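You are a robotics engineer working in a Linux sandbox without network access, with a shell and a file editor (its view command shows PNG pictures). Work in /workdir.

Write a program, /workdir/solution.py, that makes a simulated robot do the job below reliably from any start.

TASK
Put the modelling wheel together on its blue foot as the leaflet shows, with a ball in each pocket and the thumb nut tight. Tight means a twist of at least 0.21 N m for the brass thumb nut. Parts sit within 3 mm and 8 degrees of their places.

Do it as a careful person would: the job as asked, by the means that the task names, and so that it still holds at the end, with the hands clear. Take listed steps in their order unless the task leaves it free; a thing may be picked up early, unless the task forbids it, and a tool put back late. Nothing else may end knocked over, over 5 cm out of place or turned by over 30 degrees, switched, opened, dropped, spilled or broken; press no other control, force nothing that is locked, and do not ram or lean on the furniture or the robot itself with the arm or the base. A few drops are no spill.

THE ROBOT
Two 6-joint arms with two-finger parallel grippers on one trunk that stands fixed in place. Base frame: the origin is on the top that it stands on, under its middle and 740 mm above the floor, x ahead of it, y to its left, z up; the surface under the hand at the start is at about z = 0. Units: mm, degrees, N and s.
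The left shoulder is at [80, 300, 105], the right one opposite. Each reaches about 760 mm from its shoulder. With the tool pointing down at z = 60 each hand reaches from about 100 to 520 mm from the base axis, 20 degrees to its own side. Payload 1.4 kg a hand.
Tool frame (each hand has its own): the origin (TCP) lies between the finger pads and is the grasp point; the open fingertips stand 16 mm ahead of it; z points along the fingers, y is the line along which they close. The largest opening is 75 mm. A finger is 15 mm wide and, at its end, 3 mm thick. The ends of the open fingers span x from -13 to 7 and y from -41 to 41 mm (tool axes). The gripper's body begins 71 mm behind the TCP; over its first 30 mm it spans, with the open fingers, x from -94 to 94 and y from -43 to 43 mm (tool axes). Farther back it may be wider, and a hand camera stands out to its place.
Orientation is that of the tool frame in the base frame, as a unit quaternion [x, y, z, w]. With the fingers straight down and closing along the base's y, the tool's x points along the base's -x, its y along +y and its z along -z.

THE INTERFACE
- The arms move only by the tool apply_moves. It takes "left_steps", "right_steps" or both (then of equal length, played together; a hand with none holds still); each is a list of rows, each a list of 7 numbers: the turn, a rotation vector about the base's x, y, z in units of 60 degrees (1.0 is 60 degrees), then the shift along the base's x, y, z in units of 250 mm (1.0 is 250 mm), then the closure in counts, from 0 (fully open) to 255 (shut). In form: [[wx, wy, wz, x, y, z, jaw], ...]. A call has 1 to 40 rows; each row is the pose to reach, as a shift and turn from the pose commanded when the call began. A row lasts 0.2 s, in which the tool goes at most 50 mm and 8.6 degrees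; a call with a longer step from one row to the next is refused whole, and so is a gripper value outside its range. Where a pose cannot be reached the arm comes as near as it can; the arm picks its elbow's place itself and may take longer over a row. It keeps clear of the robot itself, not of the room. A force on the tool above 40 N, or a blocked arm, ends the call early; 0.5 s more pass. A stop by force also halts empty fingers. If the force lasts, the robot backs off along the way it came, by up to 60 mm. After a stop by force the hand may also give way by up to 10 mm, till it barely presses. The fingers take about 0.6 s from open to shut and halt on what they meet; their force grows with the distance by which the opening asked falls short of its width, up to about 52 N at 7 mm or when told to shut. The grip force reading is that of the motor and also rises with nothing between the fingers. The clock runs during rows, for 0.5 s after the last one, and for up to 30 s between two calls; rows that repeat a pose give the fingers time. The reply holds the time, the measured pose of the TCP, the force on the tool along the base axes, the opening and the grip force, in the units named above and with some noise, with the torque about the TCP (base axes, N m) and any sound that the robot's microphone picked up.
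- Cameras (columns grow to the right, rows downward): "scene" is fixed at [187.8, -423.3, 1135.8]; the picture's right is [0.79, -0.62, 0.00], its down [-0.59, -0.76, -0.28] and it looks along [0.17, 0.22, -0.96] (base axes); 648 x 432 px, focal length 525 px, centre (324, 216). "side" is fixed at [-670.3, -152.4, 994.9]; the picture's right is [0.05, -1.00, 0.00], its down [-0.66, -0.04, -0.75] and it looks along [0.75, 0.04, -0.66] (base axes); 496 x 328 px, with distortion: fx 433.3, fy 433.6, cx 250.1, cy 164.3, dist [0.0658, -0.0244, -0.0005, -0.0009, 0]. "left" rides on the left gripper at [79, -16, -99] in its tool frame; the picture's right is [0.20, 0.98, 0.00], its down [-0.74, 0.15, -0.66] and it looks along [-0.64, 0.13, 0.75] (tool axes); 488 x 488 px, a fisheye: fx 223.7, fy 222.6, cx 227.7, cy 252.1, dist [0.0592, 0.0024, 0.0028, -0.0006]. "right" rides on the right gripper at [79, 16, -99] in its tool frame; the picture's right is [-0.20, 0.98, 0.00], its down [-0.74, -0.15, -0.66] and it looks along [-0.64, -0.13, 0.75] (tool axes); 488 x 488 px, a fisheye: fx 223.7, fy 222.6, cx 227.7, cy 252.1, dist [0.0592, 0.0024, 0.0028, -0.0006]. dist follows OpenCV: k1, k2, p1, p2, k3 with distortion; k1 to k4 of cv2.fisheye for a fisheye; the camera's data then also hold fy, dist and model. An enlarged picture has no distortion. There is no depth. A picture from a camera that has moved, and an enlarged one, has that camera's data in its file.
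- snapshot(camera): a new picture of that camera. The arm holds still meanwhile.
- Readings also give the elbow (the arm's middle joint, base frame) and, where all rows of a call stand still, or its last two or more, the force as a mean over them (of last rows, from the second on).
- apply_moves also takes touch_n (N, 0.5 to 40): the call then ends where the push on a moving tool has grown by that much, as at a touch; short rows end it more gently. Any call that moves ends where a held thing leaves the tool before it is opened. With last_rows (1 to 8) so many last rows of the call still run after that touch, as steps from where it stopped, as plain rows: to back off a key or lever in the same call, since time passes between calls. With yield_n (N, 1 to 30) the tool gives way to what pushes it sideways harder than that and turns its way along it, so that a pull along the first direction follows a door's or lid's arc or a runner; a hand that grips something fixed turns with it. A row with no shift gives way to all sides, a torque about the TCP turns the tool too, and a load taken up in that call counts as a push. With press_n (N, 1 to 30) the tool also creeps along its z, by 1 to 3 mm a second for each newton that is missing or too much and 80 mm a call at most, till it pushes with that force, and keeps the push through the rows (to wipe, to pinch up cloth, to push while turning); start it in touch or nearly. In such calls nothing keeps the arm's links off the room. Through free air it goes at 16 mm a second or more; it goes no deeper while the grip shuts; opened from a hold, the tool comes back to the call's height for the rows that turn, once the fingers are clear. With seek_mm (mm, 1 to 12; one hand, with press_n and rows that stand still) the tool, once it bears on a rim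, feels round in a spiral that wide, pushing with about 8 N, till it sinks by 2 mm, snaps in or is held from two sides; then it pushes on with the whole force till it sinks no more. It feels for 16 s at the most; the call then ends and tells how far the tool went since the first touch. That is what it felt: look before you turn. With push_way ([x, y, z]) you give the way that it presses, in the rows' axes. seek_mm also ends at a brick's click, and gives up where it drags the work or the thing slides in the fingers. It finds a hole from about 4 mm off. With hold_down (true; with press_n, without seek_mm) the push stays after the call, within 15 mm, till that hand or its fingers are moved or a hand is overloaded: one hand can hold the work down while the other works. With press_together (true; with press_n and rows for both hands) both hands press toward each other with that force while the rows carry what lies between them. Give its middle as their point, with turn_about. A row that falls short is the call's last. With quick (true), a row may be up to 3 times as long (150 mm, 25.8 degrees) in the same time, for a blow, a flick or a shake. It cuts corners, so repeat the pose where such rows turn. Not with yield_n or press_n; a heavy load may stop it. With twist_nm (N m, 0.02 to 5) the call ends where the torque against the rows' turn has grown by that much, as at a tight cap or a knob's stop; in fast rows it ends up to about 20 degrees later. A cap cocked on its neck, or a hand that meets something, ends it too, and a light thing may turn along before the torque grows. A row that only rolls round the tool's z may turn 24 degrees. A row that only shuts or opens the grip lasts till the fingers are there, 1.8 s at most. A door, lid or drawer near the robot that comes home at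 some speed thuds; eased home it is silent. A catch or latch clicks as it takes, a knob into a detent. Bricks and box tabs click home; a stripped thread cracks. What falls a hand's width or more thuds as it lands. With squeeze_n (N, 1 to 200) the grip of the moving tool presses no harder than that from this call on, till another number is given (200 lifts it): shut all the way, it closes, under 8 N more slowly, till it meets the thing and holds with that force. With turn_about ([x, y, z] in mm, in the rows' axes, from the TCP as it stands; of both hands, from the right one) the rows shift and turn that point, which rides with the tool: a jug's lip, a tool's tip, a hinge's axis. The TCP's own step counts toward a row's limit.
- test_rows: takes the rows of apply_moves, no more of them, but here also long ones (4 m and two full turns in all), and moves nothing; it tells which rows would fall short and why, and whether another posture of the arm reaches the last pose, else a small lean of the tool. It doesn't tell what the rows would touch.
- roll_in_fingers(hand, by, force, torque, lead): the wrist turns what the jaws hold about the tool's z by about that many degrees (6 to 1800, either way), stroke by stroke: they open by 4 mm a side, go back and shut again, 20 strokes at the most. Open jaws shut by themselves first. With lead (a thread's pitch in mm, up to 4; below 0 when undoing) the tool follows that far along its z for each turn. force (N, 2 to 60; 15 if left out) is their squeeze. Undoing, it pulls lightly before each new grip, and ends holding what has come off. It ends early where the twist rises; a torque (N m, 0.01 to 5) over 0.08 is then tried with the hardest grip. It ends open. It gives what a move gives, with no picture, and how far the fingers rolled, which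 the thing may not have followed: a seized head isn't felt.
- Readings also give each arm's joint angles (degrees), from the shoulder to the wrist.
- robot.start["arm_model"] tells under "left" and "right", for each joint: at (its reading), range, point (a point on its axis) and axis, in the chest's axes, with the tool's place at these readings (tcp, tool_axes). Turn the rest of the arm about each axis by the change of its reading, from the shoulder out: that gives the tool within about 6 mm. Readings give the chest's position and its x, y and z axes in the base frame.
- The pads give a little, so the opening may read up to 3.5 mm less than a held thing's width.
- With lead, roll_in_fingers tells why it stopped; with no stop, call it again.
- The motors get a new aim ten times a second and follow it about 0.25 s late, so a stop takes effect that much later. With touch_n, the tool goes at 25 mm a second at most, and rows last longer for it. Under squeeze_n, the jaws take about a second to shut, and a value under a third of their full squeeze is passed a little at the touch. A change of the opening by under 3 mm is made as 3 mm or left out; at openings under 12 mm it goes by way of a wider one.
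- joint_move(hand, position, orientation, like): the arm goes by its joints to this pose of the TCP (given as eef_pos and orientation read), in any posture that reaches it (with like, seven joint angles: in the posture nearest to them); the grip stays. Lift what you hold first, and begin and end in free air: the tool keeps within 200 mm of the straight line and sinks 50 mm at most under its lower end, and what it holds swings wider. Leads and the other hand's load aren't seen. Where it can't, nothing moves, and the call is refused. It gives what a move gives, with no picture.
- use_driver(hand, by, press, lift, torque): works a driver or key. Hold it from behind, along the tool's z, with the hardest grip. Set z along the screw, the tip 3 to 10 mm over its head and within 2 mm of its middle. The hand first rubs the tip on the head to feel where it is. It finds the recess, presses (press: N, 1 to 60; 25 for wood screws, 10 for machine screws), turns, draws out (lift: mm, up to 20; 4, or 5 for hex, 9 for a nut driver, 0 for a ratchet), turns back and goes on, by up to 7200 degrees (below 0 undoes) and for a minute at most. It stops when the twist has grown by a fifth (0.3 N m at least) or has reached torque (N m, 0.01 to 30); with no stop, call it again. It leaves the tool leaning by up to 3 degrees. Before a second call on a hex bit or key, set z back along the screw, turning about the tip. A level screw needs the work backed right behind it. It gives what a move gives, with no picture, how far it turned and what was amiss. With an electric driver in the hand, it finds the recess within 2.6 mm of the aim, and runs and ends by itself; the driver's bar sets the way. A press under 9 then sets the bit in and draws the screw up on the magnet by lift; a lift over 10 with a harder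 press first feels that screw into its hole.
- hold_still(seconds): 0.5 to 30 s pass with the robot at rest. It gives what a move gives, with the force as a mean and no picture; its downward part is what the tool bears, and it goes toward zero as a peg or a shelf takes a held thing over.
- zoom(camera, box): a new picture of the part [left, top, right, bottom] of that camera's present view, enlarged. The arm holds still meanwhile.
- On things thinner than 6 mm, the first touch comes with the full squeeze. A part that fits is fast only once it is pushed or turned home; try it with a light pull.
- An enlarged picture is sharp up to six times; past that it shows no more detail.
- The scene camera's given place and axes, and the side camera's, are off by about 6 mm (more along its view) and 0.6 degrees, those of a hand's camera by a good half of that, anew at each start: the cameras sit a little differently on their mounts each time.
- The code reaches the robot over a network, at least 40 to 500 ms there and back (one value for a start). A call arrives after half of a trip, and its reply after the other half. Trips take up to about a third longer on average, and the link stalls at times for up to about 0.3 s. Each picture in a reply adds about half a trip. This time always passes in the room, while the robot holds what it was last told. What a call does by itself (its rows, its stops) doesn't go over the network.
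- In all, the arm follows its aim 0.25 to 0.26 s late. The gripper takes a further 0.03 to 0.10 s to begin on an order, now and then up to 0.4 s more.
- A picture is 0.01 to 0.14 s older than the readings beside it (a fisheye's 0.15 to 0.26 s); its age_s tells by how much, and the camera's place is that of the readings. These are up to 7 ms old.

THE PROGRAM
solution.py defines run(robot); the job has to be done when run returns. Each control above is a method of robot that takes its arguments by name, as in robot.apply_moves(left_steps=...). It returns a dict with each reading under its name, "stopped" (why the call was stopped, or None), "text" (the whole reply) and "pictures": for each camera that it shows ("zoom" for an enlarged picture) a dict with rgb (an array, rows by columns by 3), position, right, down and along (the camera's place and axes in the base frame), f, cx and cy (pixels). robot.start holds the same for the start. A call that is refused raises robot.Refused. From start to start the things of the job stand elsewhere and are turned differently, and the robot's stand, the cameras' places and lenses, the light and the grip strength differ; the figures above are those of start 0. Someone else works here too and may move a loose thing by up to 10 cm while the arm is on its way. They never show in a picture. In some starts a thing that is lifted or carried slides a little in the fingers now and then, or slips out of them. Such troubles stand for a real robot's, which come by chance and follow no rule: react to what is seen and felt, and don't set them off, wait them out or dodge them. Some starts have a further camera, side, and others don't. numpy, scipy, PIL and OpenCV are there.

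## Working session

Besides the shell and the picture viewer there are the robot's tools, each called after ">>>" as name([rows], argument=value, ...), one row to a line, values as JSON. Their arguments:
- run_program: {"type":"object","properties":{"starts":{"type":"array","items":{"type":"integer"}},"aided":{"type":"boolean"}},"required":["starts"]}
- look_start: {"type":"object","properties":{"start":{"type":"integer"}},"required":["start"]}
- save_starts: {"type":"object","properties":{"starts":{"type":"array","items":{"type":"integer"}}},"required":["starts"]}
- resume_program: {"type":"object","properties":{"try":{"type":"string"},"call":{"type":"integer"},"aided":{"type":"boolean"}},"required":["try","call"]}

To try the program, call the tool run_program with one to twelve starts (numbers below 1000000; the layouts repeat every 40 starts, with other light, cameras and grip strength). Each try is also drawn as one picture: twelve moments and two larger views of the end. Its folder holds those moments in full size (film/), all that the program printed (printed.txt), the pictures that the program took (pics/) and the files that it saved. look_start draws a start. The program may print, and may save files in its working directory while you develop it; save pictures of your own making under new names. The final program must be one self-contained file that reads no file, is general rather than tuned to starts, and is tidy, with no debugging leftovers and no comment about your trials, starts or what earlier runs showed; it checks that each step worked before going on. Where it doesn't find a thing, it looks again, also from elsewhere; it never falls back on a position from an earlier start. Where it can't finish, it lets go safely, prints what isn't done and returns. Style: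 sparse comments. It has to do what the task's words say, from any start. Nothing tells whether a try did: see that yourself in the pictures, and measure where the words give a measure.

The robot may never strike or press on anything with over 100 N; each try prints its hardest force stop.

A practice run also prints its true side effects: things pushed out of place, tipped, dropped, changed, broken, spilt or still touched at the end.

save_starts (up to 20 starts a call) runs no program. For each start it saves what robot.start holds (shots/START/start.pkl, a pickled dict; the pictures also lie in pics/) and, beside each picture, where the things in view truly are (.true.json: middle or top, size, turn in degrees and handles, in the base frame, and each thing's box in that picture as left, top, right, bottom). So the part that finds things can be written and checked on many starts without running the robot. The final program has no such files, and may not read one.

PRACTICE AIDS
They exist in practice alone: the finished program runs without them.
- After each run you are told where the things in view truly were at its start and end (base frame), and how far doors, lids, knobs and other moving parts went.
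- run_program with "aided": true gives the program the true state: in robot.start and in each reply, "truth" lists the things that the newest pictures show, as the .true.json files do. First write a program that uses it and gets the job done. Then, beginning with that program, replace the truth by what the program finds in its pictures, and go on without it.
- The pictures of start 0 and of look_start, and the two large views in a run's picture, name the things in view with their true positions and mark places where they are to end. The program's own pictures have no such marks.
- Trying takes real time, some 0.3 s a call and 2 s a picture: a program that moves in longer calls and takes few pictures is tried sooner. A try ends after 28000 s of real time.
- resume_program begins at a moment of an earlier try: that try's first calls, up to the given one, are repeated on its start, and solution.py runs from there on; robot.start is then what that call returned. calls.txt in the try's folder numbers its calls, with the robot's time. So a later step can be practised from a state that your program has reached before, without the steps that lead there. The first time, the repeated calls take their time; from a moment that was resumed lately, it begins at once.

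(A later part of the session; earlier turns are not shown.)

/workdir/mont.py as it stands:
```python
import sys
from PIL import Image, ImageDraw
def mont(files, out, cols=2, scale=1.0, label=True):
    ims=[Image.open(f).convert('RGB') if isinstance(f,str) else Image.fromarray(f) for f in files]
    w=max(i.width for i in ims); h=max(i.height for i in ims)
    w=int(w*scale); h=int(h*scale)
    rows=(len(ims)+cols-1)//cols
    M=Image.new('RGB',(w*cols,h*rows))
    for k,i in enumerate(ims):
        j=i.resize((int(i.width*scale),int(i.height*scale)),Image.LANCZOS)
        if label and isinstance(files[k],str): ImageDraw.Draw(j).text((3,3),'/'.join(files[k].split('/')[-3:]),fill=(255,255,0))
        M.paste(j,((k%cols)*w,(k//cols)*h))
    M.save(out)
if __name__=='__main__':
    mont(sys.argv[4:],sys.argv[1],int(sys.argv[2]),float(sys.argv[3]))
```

View /tmp/m.png

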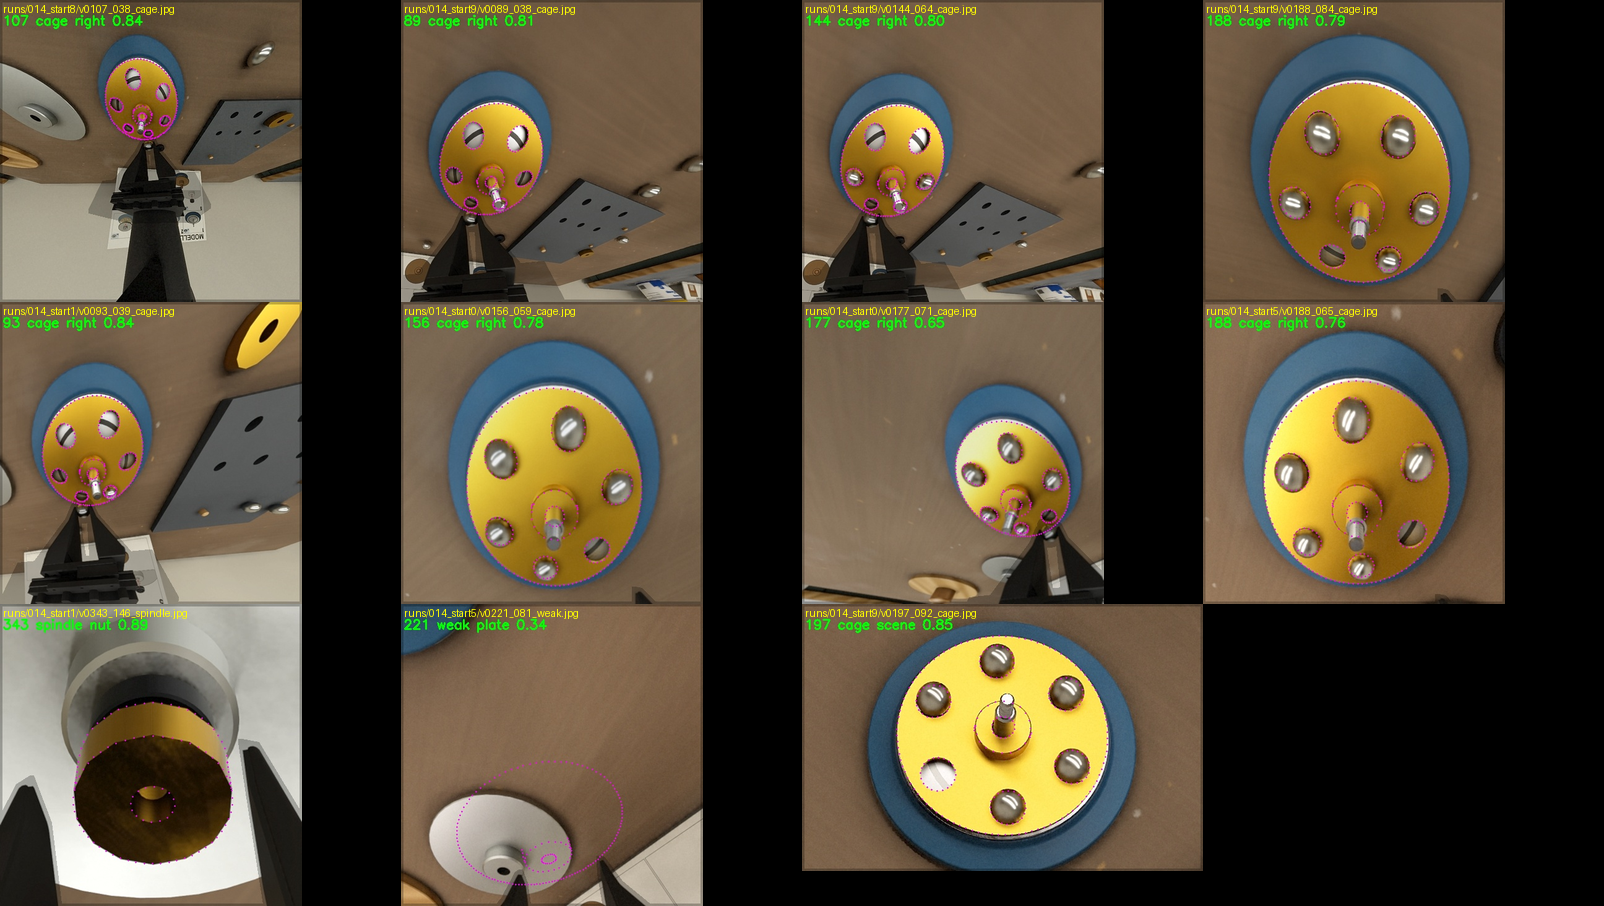

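```bash
cd /workdir; awk -F'[][]' '($2>=64 && $2<=107)' runs/014_start8/log.txt | grep "PLAN\|TRUE\|stopped\|grip" | cut -c1-150;  awk -F'[][]' '($2>=122 && $2<=229)' runs/014_start8/log.txt | grep "PLAN\|TRUE\|stopped\|pockets\| 156 " | cut -c1-110; grep -n "TRUE" runs/014_start*/log.txt | grep -v "ball" | cut -c1-90 | head -20; python3 mont.py /tmp/m.png 4 0.62 runs/014_start8/v0150* runs/014_start8/v0167* runs/014_start8/v0189* runs/014_start8/v0389* runs/014_start8/v0518*
```

```text
[64] PLAN ball [ 294.  -106.3   -0. ] right 0.06 (0, 8) 36 [ 37.7  13.5  23.6 -41.1  -2.4  -2.4] cpu 1.53
[74] grip ball q 0.96 seen 0.48 d [ 0.9  0.  -2.8] [0. 0. 0.]
[79] PLAN ball [ 300. -120.    0.] right 0.06 (0, 8) 36 [ 34.1  13.1  24.1 -41.3  -0.9   8.9] cpu 1.72
[82] TRUE ball [ 291. -124.   10.] tilt 0
[90] grip ball q 0.91 seen 0.48 d [ 0.4 -0.3 -2.4] [-0. -0. -0.]
[95] PLAN ball [ 300. -120.    0.] right 0.06 (0, 8) 36 [ 34.1  13.1  24.1 -41.3  -0.9   8.9] cpu 1.61
[105] grip ball q 0.91 seen 0.48 d [ 0.6 -0.4 -1.1] [-0. -0. -0.]
[122] pockets [0 0 0 0 0 0]
[125] pockets [-1  0  0  0  0  1]
[129]    . r 2 [0. 0. 0.] 156  p [ 273.6 -220.    42.8] F [-1.4  0.2  2. ] tz 0.03 w 29.0 g 0.1 t 196.6 
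[130]    . r 4 [ 0.2  0.  34.1] 156  p [ 275.1 -219.2   75.7] F [-0.2  0.2 -0.4] tz 0.03 w 29.0 g 0.0 t 198.1 
[131] TRUE ball [ 272. -220.   32.] tilt 22
[131] pockets [1 0 0 0 0 0]
[131] PLAN ball [163.7 -72.9  -0. ] right 0.48 (0, 0) 36 [ 62.3  10.   28.8 -34.9  -1.7   7.2] cpu 1.8
[132]    . r 11 [-115.1  131.7   -3.8] 156  p [160.3 -88.3  73.4] F [ 0.2 -1.2 -1.3] tz 0.02 w 29.0 g 0.0 t 20
[143] pockets [-1  0  0  0  0  0]
[148]    . r 2 [0. 0. 0.] 156  p [ 240.4 -193.7   53.3] F [0.3 0.2 0. ] tz -0.01 w 29.0 g 0.0 t 222.2 
[149]    . r 4 [ 0.3  0.1 34. ] 156  p [ 241.1 -193.6   85.7] F [-0.4 -0.2  0.1] tz 0.0 w 29.0 g 0.1 t 223.8 
[150] TRUE ball [ 243. -188.   32.] tilt 12
[150] pockets [1 1 0 0 0 0]
[150] PLAN ball [ 413.5 -170.2    0. ] right 0.86 (0, 16) 36 [ 18.4  22.6  11.5 -45.9  -4.4  -6.3] cpu 1.82
[151]    . r 9 [162.6  16.2 -18.4] 156  p [ 403.4 -178.9   68.8] F [-1.4 -0.1  1.3] tz -0.03 w 29.0 g 0.1 t 22
[161] pockets [-1  1  0  0  0  0]
[165]    . r 2 [0. 0. 0.] 156  p [ 260.  -262.6   47.5] F [-0.3  1.2  0.8] tz 0.02 w 29.0 g 0.0 t 245.8 
[166]    . r 4 [ 0.3  0.1 34. ] 156  p [ 260.7 -263.3   80.1] F [-0.7  0.2 -0.3] tz -0.02 w 29.0 g 0.1 t 247.3
[167] TRUE ball [ 259. -262.   32.] tilt 15
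[167] pockets [0 1 0 0 0 1]
[167] PLAN ball [ 435.3 -224.3    0.1] right 0.19 (0, 8) 36 [  9.3  31.3  -1.9 -33.5   0.1  14.2] cpu 1.46
[168]    . r 9 [167.3  34.4 -10.5] 156  p [ 426.2 -228.8   70.6] F [-1.3  0.3 -0.5] tz 0.03 w 29.0 g 0.0 t 251
[181] pockets [-1  1  0  0  0  1]
[187]    . r 2 [0. 0. 0.] 156  p [ 291.8 -215.3   45.9] F [-0.3  0.4  0.7] tz 0.02 w 29.0 g 0.0 t 274.1 
[188]    . r 4 [ 0.2  0.1 34. ] 156  p [ 294.9 -214.2   80. ] F [ 0.5  0.4 -0.2] tz -0.01 w 29.0 g 0.0 t 275.6
[189] pockets [1 1 0 0 0 1]
[189] PLAN ball [ 459.6 -156.     0.1] right 1.75 (0, 16) 36 [ 18.4  32.7  -4.1 -40.2   3.8  22.7] cpu 1.9
[190]    . r 9 [156.8  50.7 -12.2] 156  p [ 451.5 -164.3   68.9] F [-2.3 -0.2 -0.2] tz 0.03 w 29.0 g 0.2 t 280
[201] pockets [-1 -1  0  0  0 -1]
[205]    . r 2 [0. 0. 0.] 156  p [ 199.4 -201.3   45.5] F [ 0.2 -0.4  0.3] tz -0.01 w 29.0 g 0.2 t 299.6 
[206]    . r 4 [ 0.3  0.2 34. ] 156  p [ 200.2 -200.8   78.6] F [-0.7  0.2 -0.7] tz 0.0 w 29.0 g 0.0 t 301.1 
[207] TRUE ball [ 201. -198.   32.] tilt 16
[207] pockets [-1 -1  1  0  0 -1]
[207] PLAN ball [252.8 202.5   0. ] right 2.09 (0, 24) 36 [ 67.9  50.7 -33.6 -37.4   1.8  12.3] cpu 1.51
[208]    . r 16 [ 51.2 383.5 -11.8] 156  p [250.5 182.4  67.6] F [ 0.  -1.7 -0.9] tz 0.0 w 29.0 g 0.1 t 307.4 
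[223] pockets [-1 -1  1  0  0 -1]
[227]    . r 2 [0. 0. 0.] 156  p [ 219.6 -269.6   46.2] F [ 0.2 -0.2  0.2] tz 0.04 w 29.0 g 0.0 t 333.2 
[228]    . r 4 [ 0.3  0.1 34. ] 156  p [ 220.2 -269.7   80.2] F [ 0.  -0.2 -0.6] tz 0.02 w 29.0 g 0.0 t 334.6 
[229] TRUE ball [ 217. -271.   32.] tilt 17
[229] pockets [-1  1  1  0  1 -1]
runs/014_start0/log.txt:301:[253] TRUE collar [200. 194.  37.] tilt 90
runs/014_start0/log.txt:448:[388] TRUE top [ 684. -450.   69.] tilt 1
runs/014_start5/log.txt:261:[221] TRUE plate [ 574. -336.   12.] tilt 0
```

View /tmp/m.png

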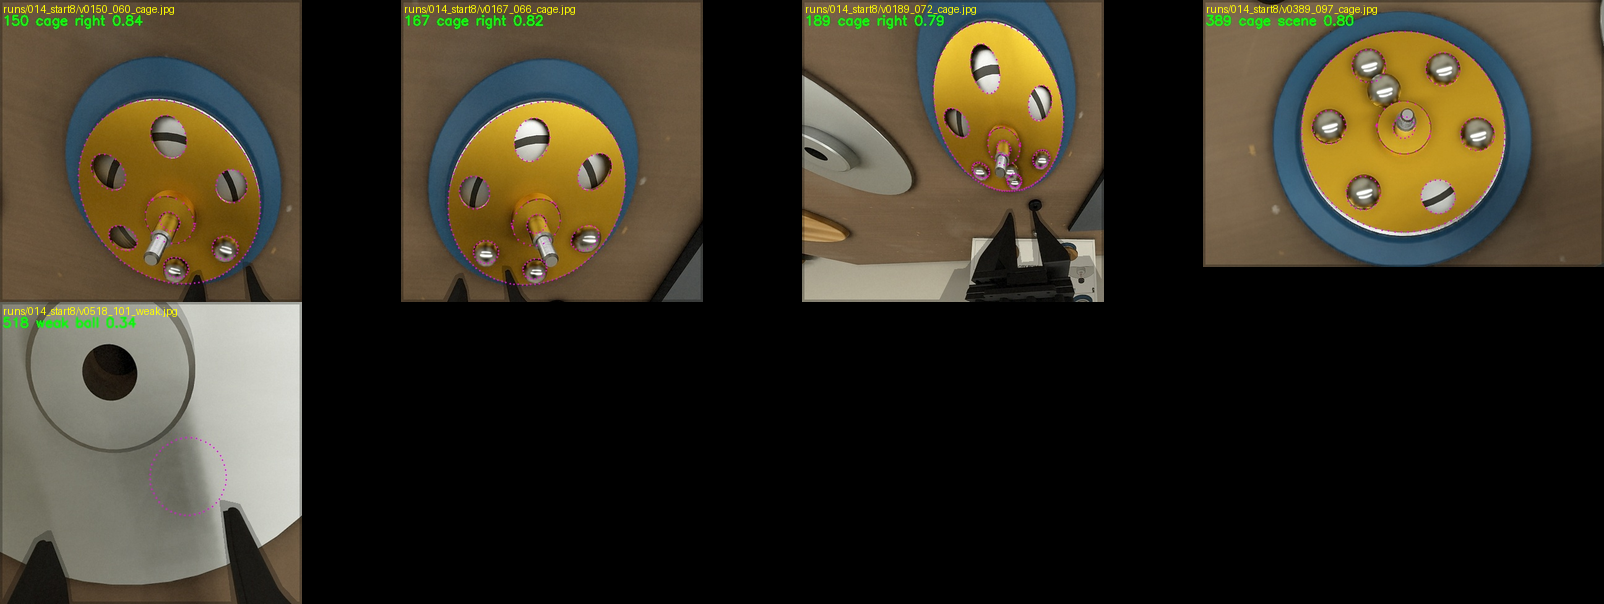

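```bash
cd /workdir && wc -l src/*.py exp/*.py && cat build.sh
```

```text
   165 src/a_base.py
   309 src/b_vision.py
   278 src/c_arm.py
   233 src/d_world.py
   281 src/e_rig.py
   151 src/f_plan.py
   377 src/g_job.py
    13 exp/an1.py
     8 exp/an2.py
    46 exp/an3.py
    46 exp/an4.py
    26 exp/an5.py
    36 exp/an6.py
    51 exp/an7.py
    46 exp/an8.py
    22 exp/an9.py
    28 exp/b1.py
    39 exp/b2.py
    42 exp/common.py
   102 exp/debug.py
    32 exp/e1.py
    54 exp/e2.py
    31 exp/e3.py
    11 exp/e4.py
    16 exp/e5.py
    55 exp/e6.py
    18 exp/e7.py
    11 exp/full.py
    38 exp/p1.py
   103 exp/vis0.py
  2668 total
#!/bin/bash
# build.sh exp/eN.py [runs/NNN_startS call]  -> solution.py (dev build, optionally with an embedded checkpoint)
cat src/*.py exp/debug.py > solution.py
if [ -n "$2" ]; then echo "CK_CALL = $3; CK = '$(base64 -w0 $2/ck_$3.pkl)'" >> solution.py; else echo "CK = None" >> solution.py; fi
cat $1 >> solution.py
```

```bash
cd /workdir && cat src/a_base.py src/b_vision.py
```

```text
import cv2
import numpy as np
from scipy.spatial import ConvexHull

UP = np.array([0.0, 0.0, 1.0])
HANDS = ("right", "left")


class Trouble(Exception):
    """A step did not work."""


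# ---------------------------------------------------------------- geometry

def unit(v):
    v = np.asarray(v, float)
    return v / (np.linalg.norm(v, axis=-1, keepdims=True) + 1e-12)


def norm(v):
    return float(np.linalg.norm(v))


def rot(vec):
    return cv2.Rodrigues(np.asarray(vec, float).reshape(3))[0]


def rotvec(R):
    w = np.array([R[2, 1] - R[1, 2], R[0, 2] - R[2, 0], R[1, 0] - R[0, 1]]) / 2
    c = (np.trace(R[:3, :3]) - 1) / 2
    if c < -0.9:
        return cv2.Rodrigues(np.ascontiguousarray(R[:3, :3]))[0].ravel()
    return unit(w) * np.arctan2(norm(w), c)


def turn(axis, degrees):
    return rot(np.eye(3)["xyz".index(axis)] * np.radians(degrees))


def swing(a, b):
    """The shortest rotation that takes direction a to direction b."""
    w = np.cross(unit(a), unit(b))
    return rot(unit(w) * np.arctan2(norm(w), unit(a) @ unit(b)))


def angle(a, b):
    return float(np.degrees(np.arccos(np.clip(unit(a) @ unit(b), -1, 1))))


def pose(p=(0, 0, 0), R=None):
    T = np.eye(4)
    T[:3, 3] = p
    if R is not None:
        T[:3, :3] = R
    return T


def inv(T):
    return pose(-T[:3, :3].T @ T[:3, 3], T[:3, :3].T)


def apply(T, pts):
    return np.asarray(pts, float) @ T[:3, :3].T + T[:3, 3]


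def shifted(T, d):
    return pose(T[:3, 3] + d, T[:3, :3])


def small(v):
    return pose(v[:3], rot(v[3:6]))


def between(A, B, t):
    w = rotvec(B[:3, :3] @ A[:3, :3].T)
    return pose(A[:3, 3] + t * (B[:3, 3] - A[:3, 3]), rot(t * w) @ A[:3, :3])


def apart(A, B):
    return norm(A[:3, 3] - B[:3, 3]), np.degrees(norm(rotvec(B[:3, :3] @ A[:3, :3].T)))


# ---------------------------------------------------------------- arm kinematics

MOUNT = {"right": np.array([60.0, -300.0, 0.0]), "left": np.array([60.0, 300.0, 0.0])}
LINKS = np.array([[0, 0, 0], [20, 0, 105], [0, 0, 264], [245, 0, 60], [0, 0, -74], [0, 0, 0]], float)
AXES = np.array([[0, 0, 1], [0, 1, 0], [0, 1, 0], [0, 1, 0], [-1, 0, 0], [0, 0, -1]], float)
DOWNWARD = np.diag([-1.0, 1.0, -1.0])
FLANGE = pose([-44, 0, -166.3], DOWNWARD)
LIMITS = np.radians([[-145, 145], [-80, 115], [-72, 82], [-175, -3], [-85, 85], [-116, 116]])


def frames(hand, q):
    T, out = pose(MOUNT[hand]), []
    for link, axis, a in zip(LINKS, AXES, q):
        T = T @ pose(link, rot(axis * a))
        out.append(T)
    return out + [T @ FLANGE]


def fk(hand, q):
    return frames(hand, q)[-1]


def ik(hand, T):
    F = T @ inv(FLANGE)
    w = F[:3, 3] - MOUNT[hand]
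    q1 = np.arctan2(w[1], w[0])
    R = rot([0, 0, -q1]) @ F[:3, :3]
    q5 = np.arcsin(np.clip(R[1, 2], -1, 1))
    q6 = -np.arctan2(R[1, 0], R[1, 1])
    lean = np.arctan2(R[0, 2], R[2, 2])
    x = np.hypot(w[0], w[1]) + 74 * np.sin(lean) - 20
    z = w[2] + 74 * np.cos(lean) - 105
    upper, fore, d = 264.0, np.hypot(245, 60), np.hypot(x, z)
    q2 = np.arctan2(x, z) - np.arccos(np.clip((upper ** 2 + d * d - fore ** 2) / (2 * upper * d), -1, 1))
    q3 = np.arccos(np.clip((d * d - upper ** 2 - fore ** 2) / (2 * upper * fore), -1, 1)) - np.arctan2(245, 60)
    return np.array([q1, q2, q3, lean - q2 - q3, q5, q6])


def slack(q):
    """Degrees left to each joint's nearer limit."""
    return np.degrees(np.minimum(q - LIMITS[:, 0], LIMITS[:, 1] - q))


def tool_axes(heading, lean=0.0, roll=0.0):
    """Fingers down, leaning outward toward the heading, then rolled about themselves."""
    return turn("z", heading) @ turn("y", -lean) @ turn("z", roll) @ DOWNWARD


def bearing(hand, p):
    return float(np.degrees(np.arctan2(p[1] - MOUNT[hand][1], p[0] - MOUNT[hand][0])))


def read_pose(reply, hand):
    q = unit(reply[hand + "_orientation"])
    return pose(reply[hand + "_eef_pos"], rot(unit(q[:3]) * 2 * np.arctan2(norm(q[:3]), q[3])))


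def camera_mount(hand):
    s = 1 if hand == "right" else -1
    right, along = unit([-0.2029 * s, 0.9792, 0]), unit([-0.6428, -0.1332 * s, 0.7544])
    down = unit(np.cross(along, right))
    return pose([79.1, 16.2 * s, -98.8], np.column_stack([right, down, np.cross(right, down)]))


def camera_pose(pic):
    u, _, vt = np.linalg.svd(np.column_stack([pic["right"], pic["down"], pic["along"]]))
    return pose(pic["position"], u @ vt)


def lens_pixels(pic, xy):
    """Pixels in a camera's plain picture for undistorted image-plane points."""
    x, y = np.asarray(xy, float).T
    r = np.hypot(x, y) + 1e-9
    k = pic.get("dist")
    if k is not None and pic.get("model") == "fisheye":
        t = np.arctan(r)
        g = t * (1 + k[0] * t ** 2 + k[1] * t ** 4 + k[2] * t ** 6 + k[3] * t ** 8) / r
        x, y = x * g, y * g
    elif k is not None:
        g = 1 + k[0] * r ** 2 + k[1] * r ** 4 + k[4] * r ** 6
        x, y = (x * g + 2 * k[2] * x * y + k[3] * (r * r + 2 * x * x),
                y * g + k[2] * (r * r + 2 * y * y) + 2 * k[3] * x * y)
    return np.column_stack([pic["f"] * x + pic["cx"], pic.get("fy", pic["f"]) * y + pic["cy"]])


# ---------------------------------------------------------------- pictures

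class View:
    """An undistorted picture with its camera pose and a mask of what the hand covers."""

    def __init__(self, rgb, f, centre, C, covers=()):
        self.rgb, self.f, self.centre, self.C, self.covers = rgb, f, np.array(centre, float), C, covers
        self.img = cv2.GaussianBlur(rgb.astype(np.float32), (0, 0), 0.8)
        self.cache = {}
        free = np.ones(rgb.shape[:2], np.uint8)
        for pts in covers:
            corners = np.clip(self.project(pts), -2e4, 2e4).astype(np.int32)
            cv2.fillConvexPoly(free, cv2.convexHull(corners), 0)
        free[[0, -1]] = free[:, [0, -1]] = 0
        self.free = cv2.erode(free, np.ones((7, 7), np.uint8)).astype(np.float32)

    @property
    def eye(self):
        return self.C[:3, 3]

    def project(self, Y):
        return self.f * Y[..., :2] / np.maximum(Y[..., 2:], 1) + self.centre - 0.5

    def px(self, X):
        return self.project((X - self.eye) @ self.C[:3, :3])

    def on_plane(self, uv, z):
        xy = (np.asarray(uv, float) + 0.5 - self.centre) / self.f
        d = np.concatenate([xy, np.ones_like(xy[..., :1])], -1) @ self.C[:3, :3].T
        return self.eye + d * (z - self.eye[2]) / np.minimum(d[..., 2:], -1e-3)

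    def density(self, p):
        """Pixels per mm at a point."""
        return self.f / max((p - self.eye) @ self.C[:3, 2], 20)

    def shrunk(self, factor):
        n = int(round(3 * np.log2(min(factor, 1))))
        if n == 0:
            return self
        if n not in self.cache:
            k = max(2 ** (n / 3), 0.1)
            rgb = cv2.resize(self.rgb.astype(np.float32), None, fx=k, fy=k, interpolation=cv2.INTER_AREA)
            self.cache[n] = View(rgb, self.f * k, self.centre * k, self.C, self.covers)
        self.cache[n].C = self.C
        return self.cache[n]

    def shows(self, X):
        return sample(self.free, self.px(X)) > 0.5

    def colours(self, X):
        return sample(self.img, self.px(X))[self.shows(X)]

    def field(self):
        """Edge directions as doubled angles, saturated and spread over a few pixels."""
        if "field" not in self.cache:
            g = np.log(self.img + 15)
            gx, gy = cv2.Sobel(g, -1, 1, 0) / 8, cv2.Sobel(g, -1, 0, 1) / 8
            a, b = (gx * gx - gy * gy).sum(2), (2 * gx * gy).sum(2)
            F = np.dstack([a, b]) * (self.free / (np.hypot(a, b) + 0.05 ** 2))[..., None]
            self.cache["field"] = cv2.GaussianBlur(F, (0, 0), 1.3) * self.free[..., None]
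        return self.cache["field"]

    def noise(self):
        if "noise" not in self.cache:
            self.cache["noise"] = float(np.percentile(np.linalg.norm(np.diff(self.img[::4], axis=1), axis=2), 35))
        return self.cache["noise"]


def sample(img, uv):
    flat = np.clip(uv.reshape(-1, 2), -1e4, 1e4).astype(np.float32)
    n = len(flat)
    grid = np.vstack([flat, np.zeros((1000 - n % 1000, 2), np.float32)]).reshape(-1, 1000, 2)
    out = cv2.remap(img, grid, None, cv2.INTER_LINEAR, borderMode=cv2.BORDER_REPLICATE)
    return out.reshape((-1,) + img.shape[2:])[:n].reshape(uv.shape[:-1] + img.shape[2:])


# ---------------------------------------------------------------- shapes of the things

def ring(r, z=0.0, n=16, x=0.0, y=0.0):
    a = np.arange(n) * 2 * np.pi / n
    return np.column_stack([x + r * np.cos(a), y + r * np.sin(a), np.full(n, float(z))])


class Shape:
    """Edges of a thing: rims (r, z, count, x, y), flanks (r, z0, z1, count) and lines (a, b, count).
    Its bulk is upright cylinders, the solids (r, z0, z1, x, y), and the convex hull of the corners."""

    def __init__(self, radius, height, grain, rims=(), flanks=(), lines=(), solids=(), corners=(), sphere=False):
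        self.radius, self.height, self.grain, self.sphere = radius, height, grain, sphere
        self.rims, self.flanks, self.solids, self.corners = list(rims), list(flanks), list(solids), list(corners)
        self.planes = np.unique(ConvexHull(corners).equations.round(3), axis=0) if corners else None
        self.points = [ring(*r) for r in rims] + [np.linspace(a, b, n + 2)[1:-1] for a, b, n in lines]
        self.tangents = [np.cross(UP, ring(1, 0, r[2])) for r in rims]
        self.tangents += [np.tile(unit(np.subtract(b, a)), (n, 1)) for a, b, n in lines]

    def room(self, P, r=0.0, steep=1.0):
        """Room left round balls of radius r at the points P; room over a flat top counts steep times."""
        gaps = [np.maximum(np.linalg.norm(P[..., :2] - (c or 0), axis=-1) - radius - r,
                           steep * (np.maximum(P[..., 2] - z1, z0 - P[..., 2]) - r))
                for radius, z0, z1, *c in self.solids]
        if self.corners:
            gaps.append(np.max([(P @ e[:3] + e[3] - r) * (steep if e[2] > 0.9 else 1) for e in self.planes], 0))
        return np.min(gaps, 0)

    def hides(self, P, eye):
        d = eye - P
        dz = np.where(np.abs(d[:, 2]) < 1e-6, 1e-6, d[:, 2])
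        hidden = np.zeros(len(P), bool)
        for r, z0, z1, *c in self.solids:
            xy = P[:, :2] - (c or 0)
            ta, tb = (z0 + 0.1 - P[:, 2]) / dz, (z1 - 0.1 - P[:, 2]) / dz
            lo, hi = np.maximum(np.minimum(ta, tb), 0), np.minimum(np.maximum(ta, tb), 1)
            t = np.clip(-(xy * d[:, :2]).sum(1) / ((d[:, :2] ** 2).sum(1) + 1e-9), lo, hi)
            hidden |= (hi > lo) & (np.linalg.norm(xy + t[:, None] * d[:, :2], axis=1) < r - 0.1)
        return hidden

    def edges(self, eye):
        if self.sphere:
            r, ray = self.radius, eye - UP * self.radius
            d, R = norm(ray), swing(UP, ray)
            P = ring(r * np.sqrt(max(1 - (r / d) ** 2, 0)), r * r / d, 48)
            return P @ R.T + UP * r, np.cross(UP, P / r) @ R.T
        P, D = list(self.points), list(self.tangents)
        for r, z0, z1, n in self.flanks:
            for side in (1, -1) if norm(eye[:2]) > 2 * r else ():
                a = np.arctan2(eye[1], eye[0]) + side * np.arccos(r / norm(eye[:2]))
                P.append([r * np.cos(a), r * np.sin(a), 0] + np.outer(np.linspace(z0, z1, n), UP))
                D.append(np.tile(UP, (n, 1)))
        P, D = np.vstack(P), np.vstack(D)
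        keep = ~self.hides(P, eye)
        return P[keep], D[keep]

    def hulls(self, T, pad=0.0):
        parts = [np.vstack([ring(r + pad, z0, 32, *c), ring(r + pad, z1, 32, *c)]) for r, z0, z1, *c in self.solids]
        if self.corners:
            parts.append(self.corners + pad * np.sign(self.corners) * [1, 1, 0])
        return [apply(T, part) for part in parts]


def outline(corners, n):
    return [(a, b, n) for a, b in zip(corners, corners[1:] + corners[:1])]


POCKETS = ring(44, 0, 6)
BOARD = [(112.5 * x, 117.5 * y, 14) for x, y in ((-1, -1), (1, -1), (1, 1), (-1, 1))]
PAGE = [(-210, -96.5, 0), (210, -96.5, 0), (210, 44, 265), (-210, 44, 265)]
SPINDLE_TOP = 88.0
SEAT = {"cage": 22.0, "ball": 22.0, "plate": 42.0, "collar": 66.3, "nut": 75.2, "top": 50.0}
SHAPES = {
    "foot": Shape(78, 88, 2.0, [(61, 21.7, 80), (46, 22.1, 60), (42, 22.1, 60), (77.6, 8, 60), (2.9, 88, 8)],
                  [(5.9, 26, 62, 10), (3.5, 70, 85, 4)],
                  solids=[(77.6, 0, 8), (65, 0, 18), (61, 0, 21.7), (5.9, 0, 67), (2.9, 0, 88)]),
    "cage": Shape(60, 19, 2.0, [(60, 7, 100), (6.4, 19, 16), (15.6, 18.7, 20)]
                  + [(9.93, 7, 20, x, y) for x, y, _ in POCKETS], [(16, 9, 17, 3)],
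                  solids=[(60, 3, 7), (15.6, 0, 18.7)]),
    "plate": Shape(68, 24, 2.5, [(67.7, 7.5, 120), (6.2, 24, 20), (19.6, 23, 24)], [(20, 10, 21, 4)],
                   solids=[(67.7, 0, 7.5), (19.6, 0, 23)]),
    "top": Shape(90, 95, 3.0, [(89.7, 11.5, 130), (26.8, 12, 40), (11, 95, 14)],
                 [(26.8, 14, 42, 8), (13.3, 58, 88, 10)],
                 solids=[(89.7, 0, 11.5), (26.8, 0, 47), (13, 0, 92), (11, 0, 95)]),
    "nut": Shape(15.5, 12, 1.3, [(15.3, 12, 56), (4.22, 12, 16), (4.22, 0, 16), (15.3, 0, 56)], [(15.3, 1.5, 10.5, 6)],
                 solids=[(15.3, 0, 12)]),
    "collar": Shape(14, 9, 1.3, [(14, 8.5, 56), (14, 0.5, 56)], [(14, 1.5, 7.5, 5)], solids=[(14, 0.5, 8.5)]),
    "ball": Shape(10, 20, 1.0, solids=[(10, 0, 20)], sphere=True),
    "board": Shape(163, 14, 3.0, [(6.3, 14, 14, x, y) for x in (-27.5, 22.5, 72.5) for y in (-47.5, -92.5)],
                   lines=outline(BOARD, 30), corners=BOARD + [(x, y, 0) for x, y, _ in BOARD],
                   solids=[(3.5, 14, 26, -82.5, 2.5), (3.5, 14, 26, -82.5, -67.5), (5.5, 14, 26, 37.5, 47.5)]),
    "leaflet": Shape(232, 265, 5.0, lines=outline(PAGE, 50), corners=PAGE + [(-210, 96.5, 0), (210, 96.5, 0)]),
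}


def stack(kinds, balls):
    """The shape of the foot with these parts on it, and with balls at these places."""
    rims, flanks, solids = [], [], [(9.5, 22, 42, x, y) for x, y, _ in balls]
    for kind in ["foot", *kinds]:
        part, z = SHAPES[kind], SEAT.get(kind, 0)
        rims += [(r, h + z, n) for r, h, n, *off_axis in part.rims if not off_axis]
        flanks += [(r, a + z, b + z, n) for r, a, b, n in part.flanks]
        solids += [(r, a + z, b + z) for r, a, b in part.solids]
    return Shape(78, max(s[2] for s in solids), 2.0, rims, flanks, solids=solids)


# ---------------------------------------------------------------- fitting shapes to edges

class Fit:
    """A fitted pose, the share of its edges in view, and the shares of those that were found and that were sharp."""

    def __init__(self, T, seen=0.0, quality=0.0, sharpness=0.0, info=None):
        self.T, self.seen, self.quality, self.sharpness, self.info = T, seen, quality, sharpness, info

    @property
    def p(self):
        return self.T[:3, 3]

    @property
    def merit(self):
        return self.quality * self.seen ** 0.3


def model_edges(view, shape, T):
    P, D = shape.edges(apply(inv(T), view.eye))
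    X = apply(T, P)
    uv = view.px(X)
    t = unit(view.px(X + 0.1 * D @ T[:3, :3].T) - uv)
    return X, uv, np.column_stack([t[:, 1], -t[:, 0]])


def find_edges(view, uv, n, reach, rising=False):
    """Offset along each normal to the best nearby edge, and that edge's strength."""
    s = np.arange(-np.ceil(reach) - 1, np.ceil(reach) + 1.01, 0.5)
    t = np.column_stack([-n[:, 1], n[:, 0]])[:, None]
    a, b, c = (sample(view.img, uv[:, None] + s[None, :, None] * n[:, None] + k * t) for k in (-1.5, 0, 1.5))
    step = ((a + b + c)[:, 2:] - (a + b + c)[:, :-2]) / 3
    g = np.maximum(step.sum(2) / 1.7, 0) if rising else np.linalg.norm(step, axis=2)
    mid, s = g[:, 1:-1], s[2:-2]
    peak = (mid >= g[:, :-2]) & (mid > g[:, 2:]) & (mid > max(1.0, 1.3 * view.noise()))
    peak &= np.linalg.norm(a - c, axis=2)[:, 2:-2] / 3 < 0.45 * mid
    score = peak * np.sqrt(mid) * np.exp(-0.5 * (s / (0.6 * reach)) ** 2)
    i, k, found = score.argmax(1), np.arange(len(uv)), score.max(1) > 0
    lo, top, hi = g[k, i], g[k, i + 1], g[k, i + 2]
    return (s[i] + 0.25 * (lo - hi) / np.minimum(lo - 2 * top + hi, -1e-6)) * found, top * found


def refine(view, shape, T, sigma, prior=None, reach=None, rising=False):
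    """Pull a pose onto the picture's edges; sigma (mm, degrees) ties it to the prior pose."""
    prior = T if prior is None else prior
    tie = np.diag(1 / np.square(np.r_[sigma[:3], np.radians(sigma[3:])]))
    view = view.shrunk(4.5 / view.density(T[:3, 3]))
    first = max((reach or 2 * shape.grain) * view.density(T[:3, 3]), 3)
    for width in np.r_[first, np.geomspace(first, 2, 5), 2]:
        X, uv, n = model_edges(view, shape, T)
        shown = view.shows(X)
        if shown.sum() < 12:
            return Fit(T)
        X, uv, n = X[shown], uv[shown], n[shown]
        e, strength = find_edges(view, uv, n, width, rising)
        Y = apply(inv(view.C), X)
        g = np.column_stack([n, -(n * Y[:, :2]).sum(1) / Y[:, 2]]) * (view.f / Y[:, 2:]) @ view.C[:3, :3].T
        J = np.hstack([g, np.cross(X - T[:3, 3], g)])
        back = np.r_[prior[:3, 3] - T[:3, 3], rotvec(prior[:3, :3] @ T[:3, :3].T)]
        d = np.zeros(6)
        for c in np.array([0.6, 0.5, 0.35, 0.3]) * width:
            w = strength / (strength + 4) / (1 + ((e - J @ d) / c) ** 2) ** 2 / (4 + c * c)
            info = J.T @ (J * w[:, None])
            d = np.linalg.solve(info + tie, J.T @ (w * e) + tie @ back)
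        T = pose(T[:3, 3] + d[:3], rot(d[3:]) @ T[:3, :3])
    strength = strength * (np.abs(e - J @ d) < 1.1)
    return Fit(T, shown.mean(), np.mean(strength > 0), np.minimum(strength / (6 + 2 * view.noise()), 1).mean(), info)


def spread(span, step):
    a = np.arange(-int(span / step), int(span / step) + 1) * step
    x, y = np.meshgrid(a, a)
    keep = np.hypot(x, y) <= span + 1e-6
    return np.column_stack([x[keep], y[keep], np.zeros(keep.sum())])


def search(view, shape, guesses, shifts, sigma, keep=4, thorough=False):
    """Slide each guessed pose over the shifts, refine the best matches and return them, best first.
    A thorough search starts afresh round a poor fit, which may have caught on a neighbouring edge."""
    if len(shifts) == 0:
        return []
    middle = shifts.mean(0)
    coarse = view.shrunk(1.6 / shape.grain / view.density(guesses[0][:3, 3] + middle))
    matches = []
    for T in guesses:
        X, _, n = model_edges(coarse, shape, shifted(T, middle))
        pick = np.unique(np.linspace(0, len(X) - 1, 90).astype(int))
        X, n = X[pick] - middle, n[pick]
        doubled = np.column_stack([n[:, 0] ** 2 - n[:, 1] ** 2, 2 * n[:, 0] * n[:, 1]])
        Y = apply(inv(view.C), X).astype(np.float32) + (shifts @ view.C[:3, :3]).astype(np.float32)[:, None]
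        score = np.einsum("ijk,jk->i", sample(coarse.field(), coarse.project(Y)), doubled) / len(X)
        for _ in range(keep):
            i = score.argmax()
            if score[i] > 0.03:
                matches.append((score[i], shifted(T, shifts[i])))
            score[np.linalg.norm(shifts - shifts[i], axis=1) < 1.9 * shape.grain] = 0
    matches.sort(key=lambda m: -m[0])
    fits = [refine(view, shape, T, sigma) for _, T in matches[:keep]]
    if thorough and fits and max(fit.quality for fit in fits) < 0.8:
        T = matches[np.argmax([fit.merit for fit in fits])][1]
        fits += [refine(view, shape, shifted(T, d), sigma, reach=1.5) for d in spread(7, 2.2)]
    return sorted(fits, key=lambda fit: -fit.merit)


FINGER = [np.array([[-5.5, 0, 16], [6.8, 0, 16], [6, 3, 15], [-5.5, 3, 15],
                    [7, 0, -12], [6, 8, -12], [-31, 0, -12], [-31, 6, -12]]),
          np.array([[7, 0, -12], [6, 8, -12], [-31, 0, -12], [-31, 6, -12],
                    [8, 0, -66], [8, 29, -66], [-86, 0, -58], [-86, 29, -62]])]
PALM = np.array([[x, y, z] for x in (-90, 10) for y in (-50, 50) for z in (-64, -90)])


def hand_hulls(opening):
    return [(part + [0, opening / 2, 0]) * [1, side, 1] for part in FINGER for side in (1, -1)] + [PALM]


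def finger_shape(opening, eye_y):
    """The fingertips' outline as the hand's camera sees it, with the dark side always on the same hand."""
    v = np.array([[-22.47, 0.15, -3.66], [-5.4, -0.03, 14.89], [7.14, -0.06, 14.67], [5.38, 2.07, 15.8],
                  [5.97, 2.57, 14.44], [5.56, 3.15, 13.89], [5.54, 7.75, -12.02], [5.83, 12.93, -25.02]])
    lines = []
    for side in (1, -1):
        p = (v + [0, opening / 2, 0]) * [1, side, 1]
        for a, b, n in [(0, 1, 14), (1, 2, 10), (3, 4, 3), (5, 6, 20), (6, 7, 10)]:
            if b > 2 or opening / 2 - side * eye_y > 8:
                lines.append((p[a], p[b], n) if side > 0 else (p[b], p[a], n))
    return Shape(40, 16, 1.0, lines=lines)
```

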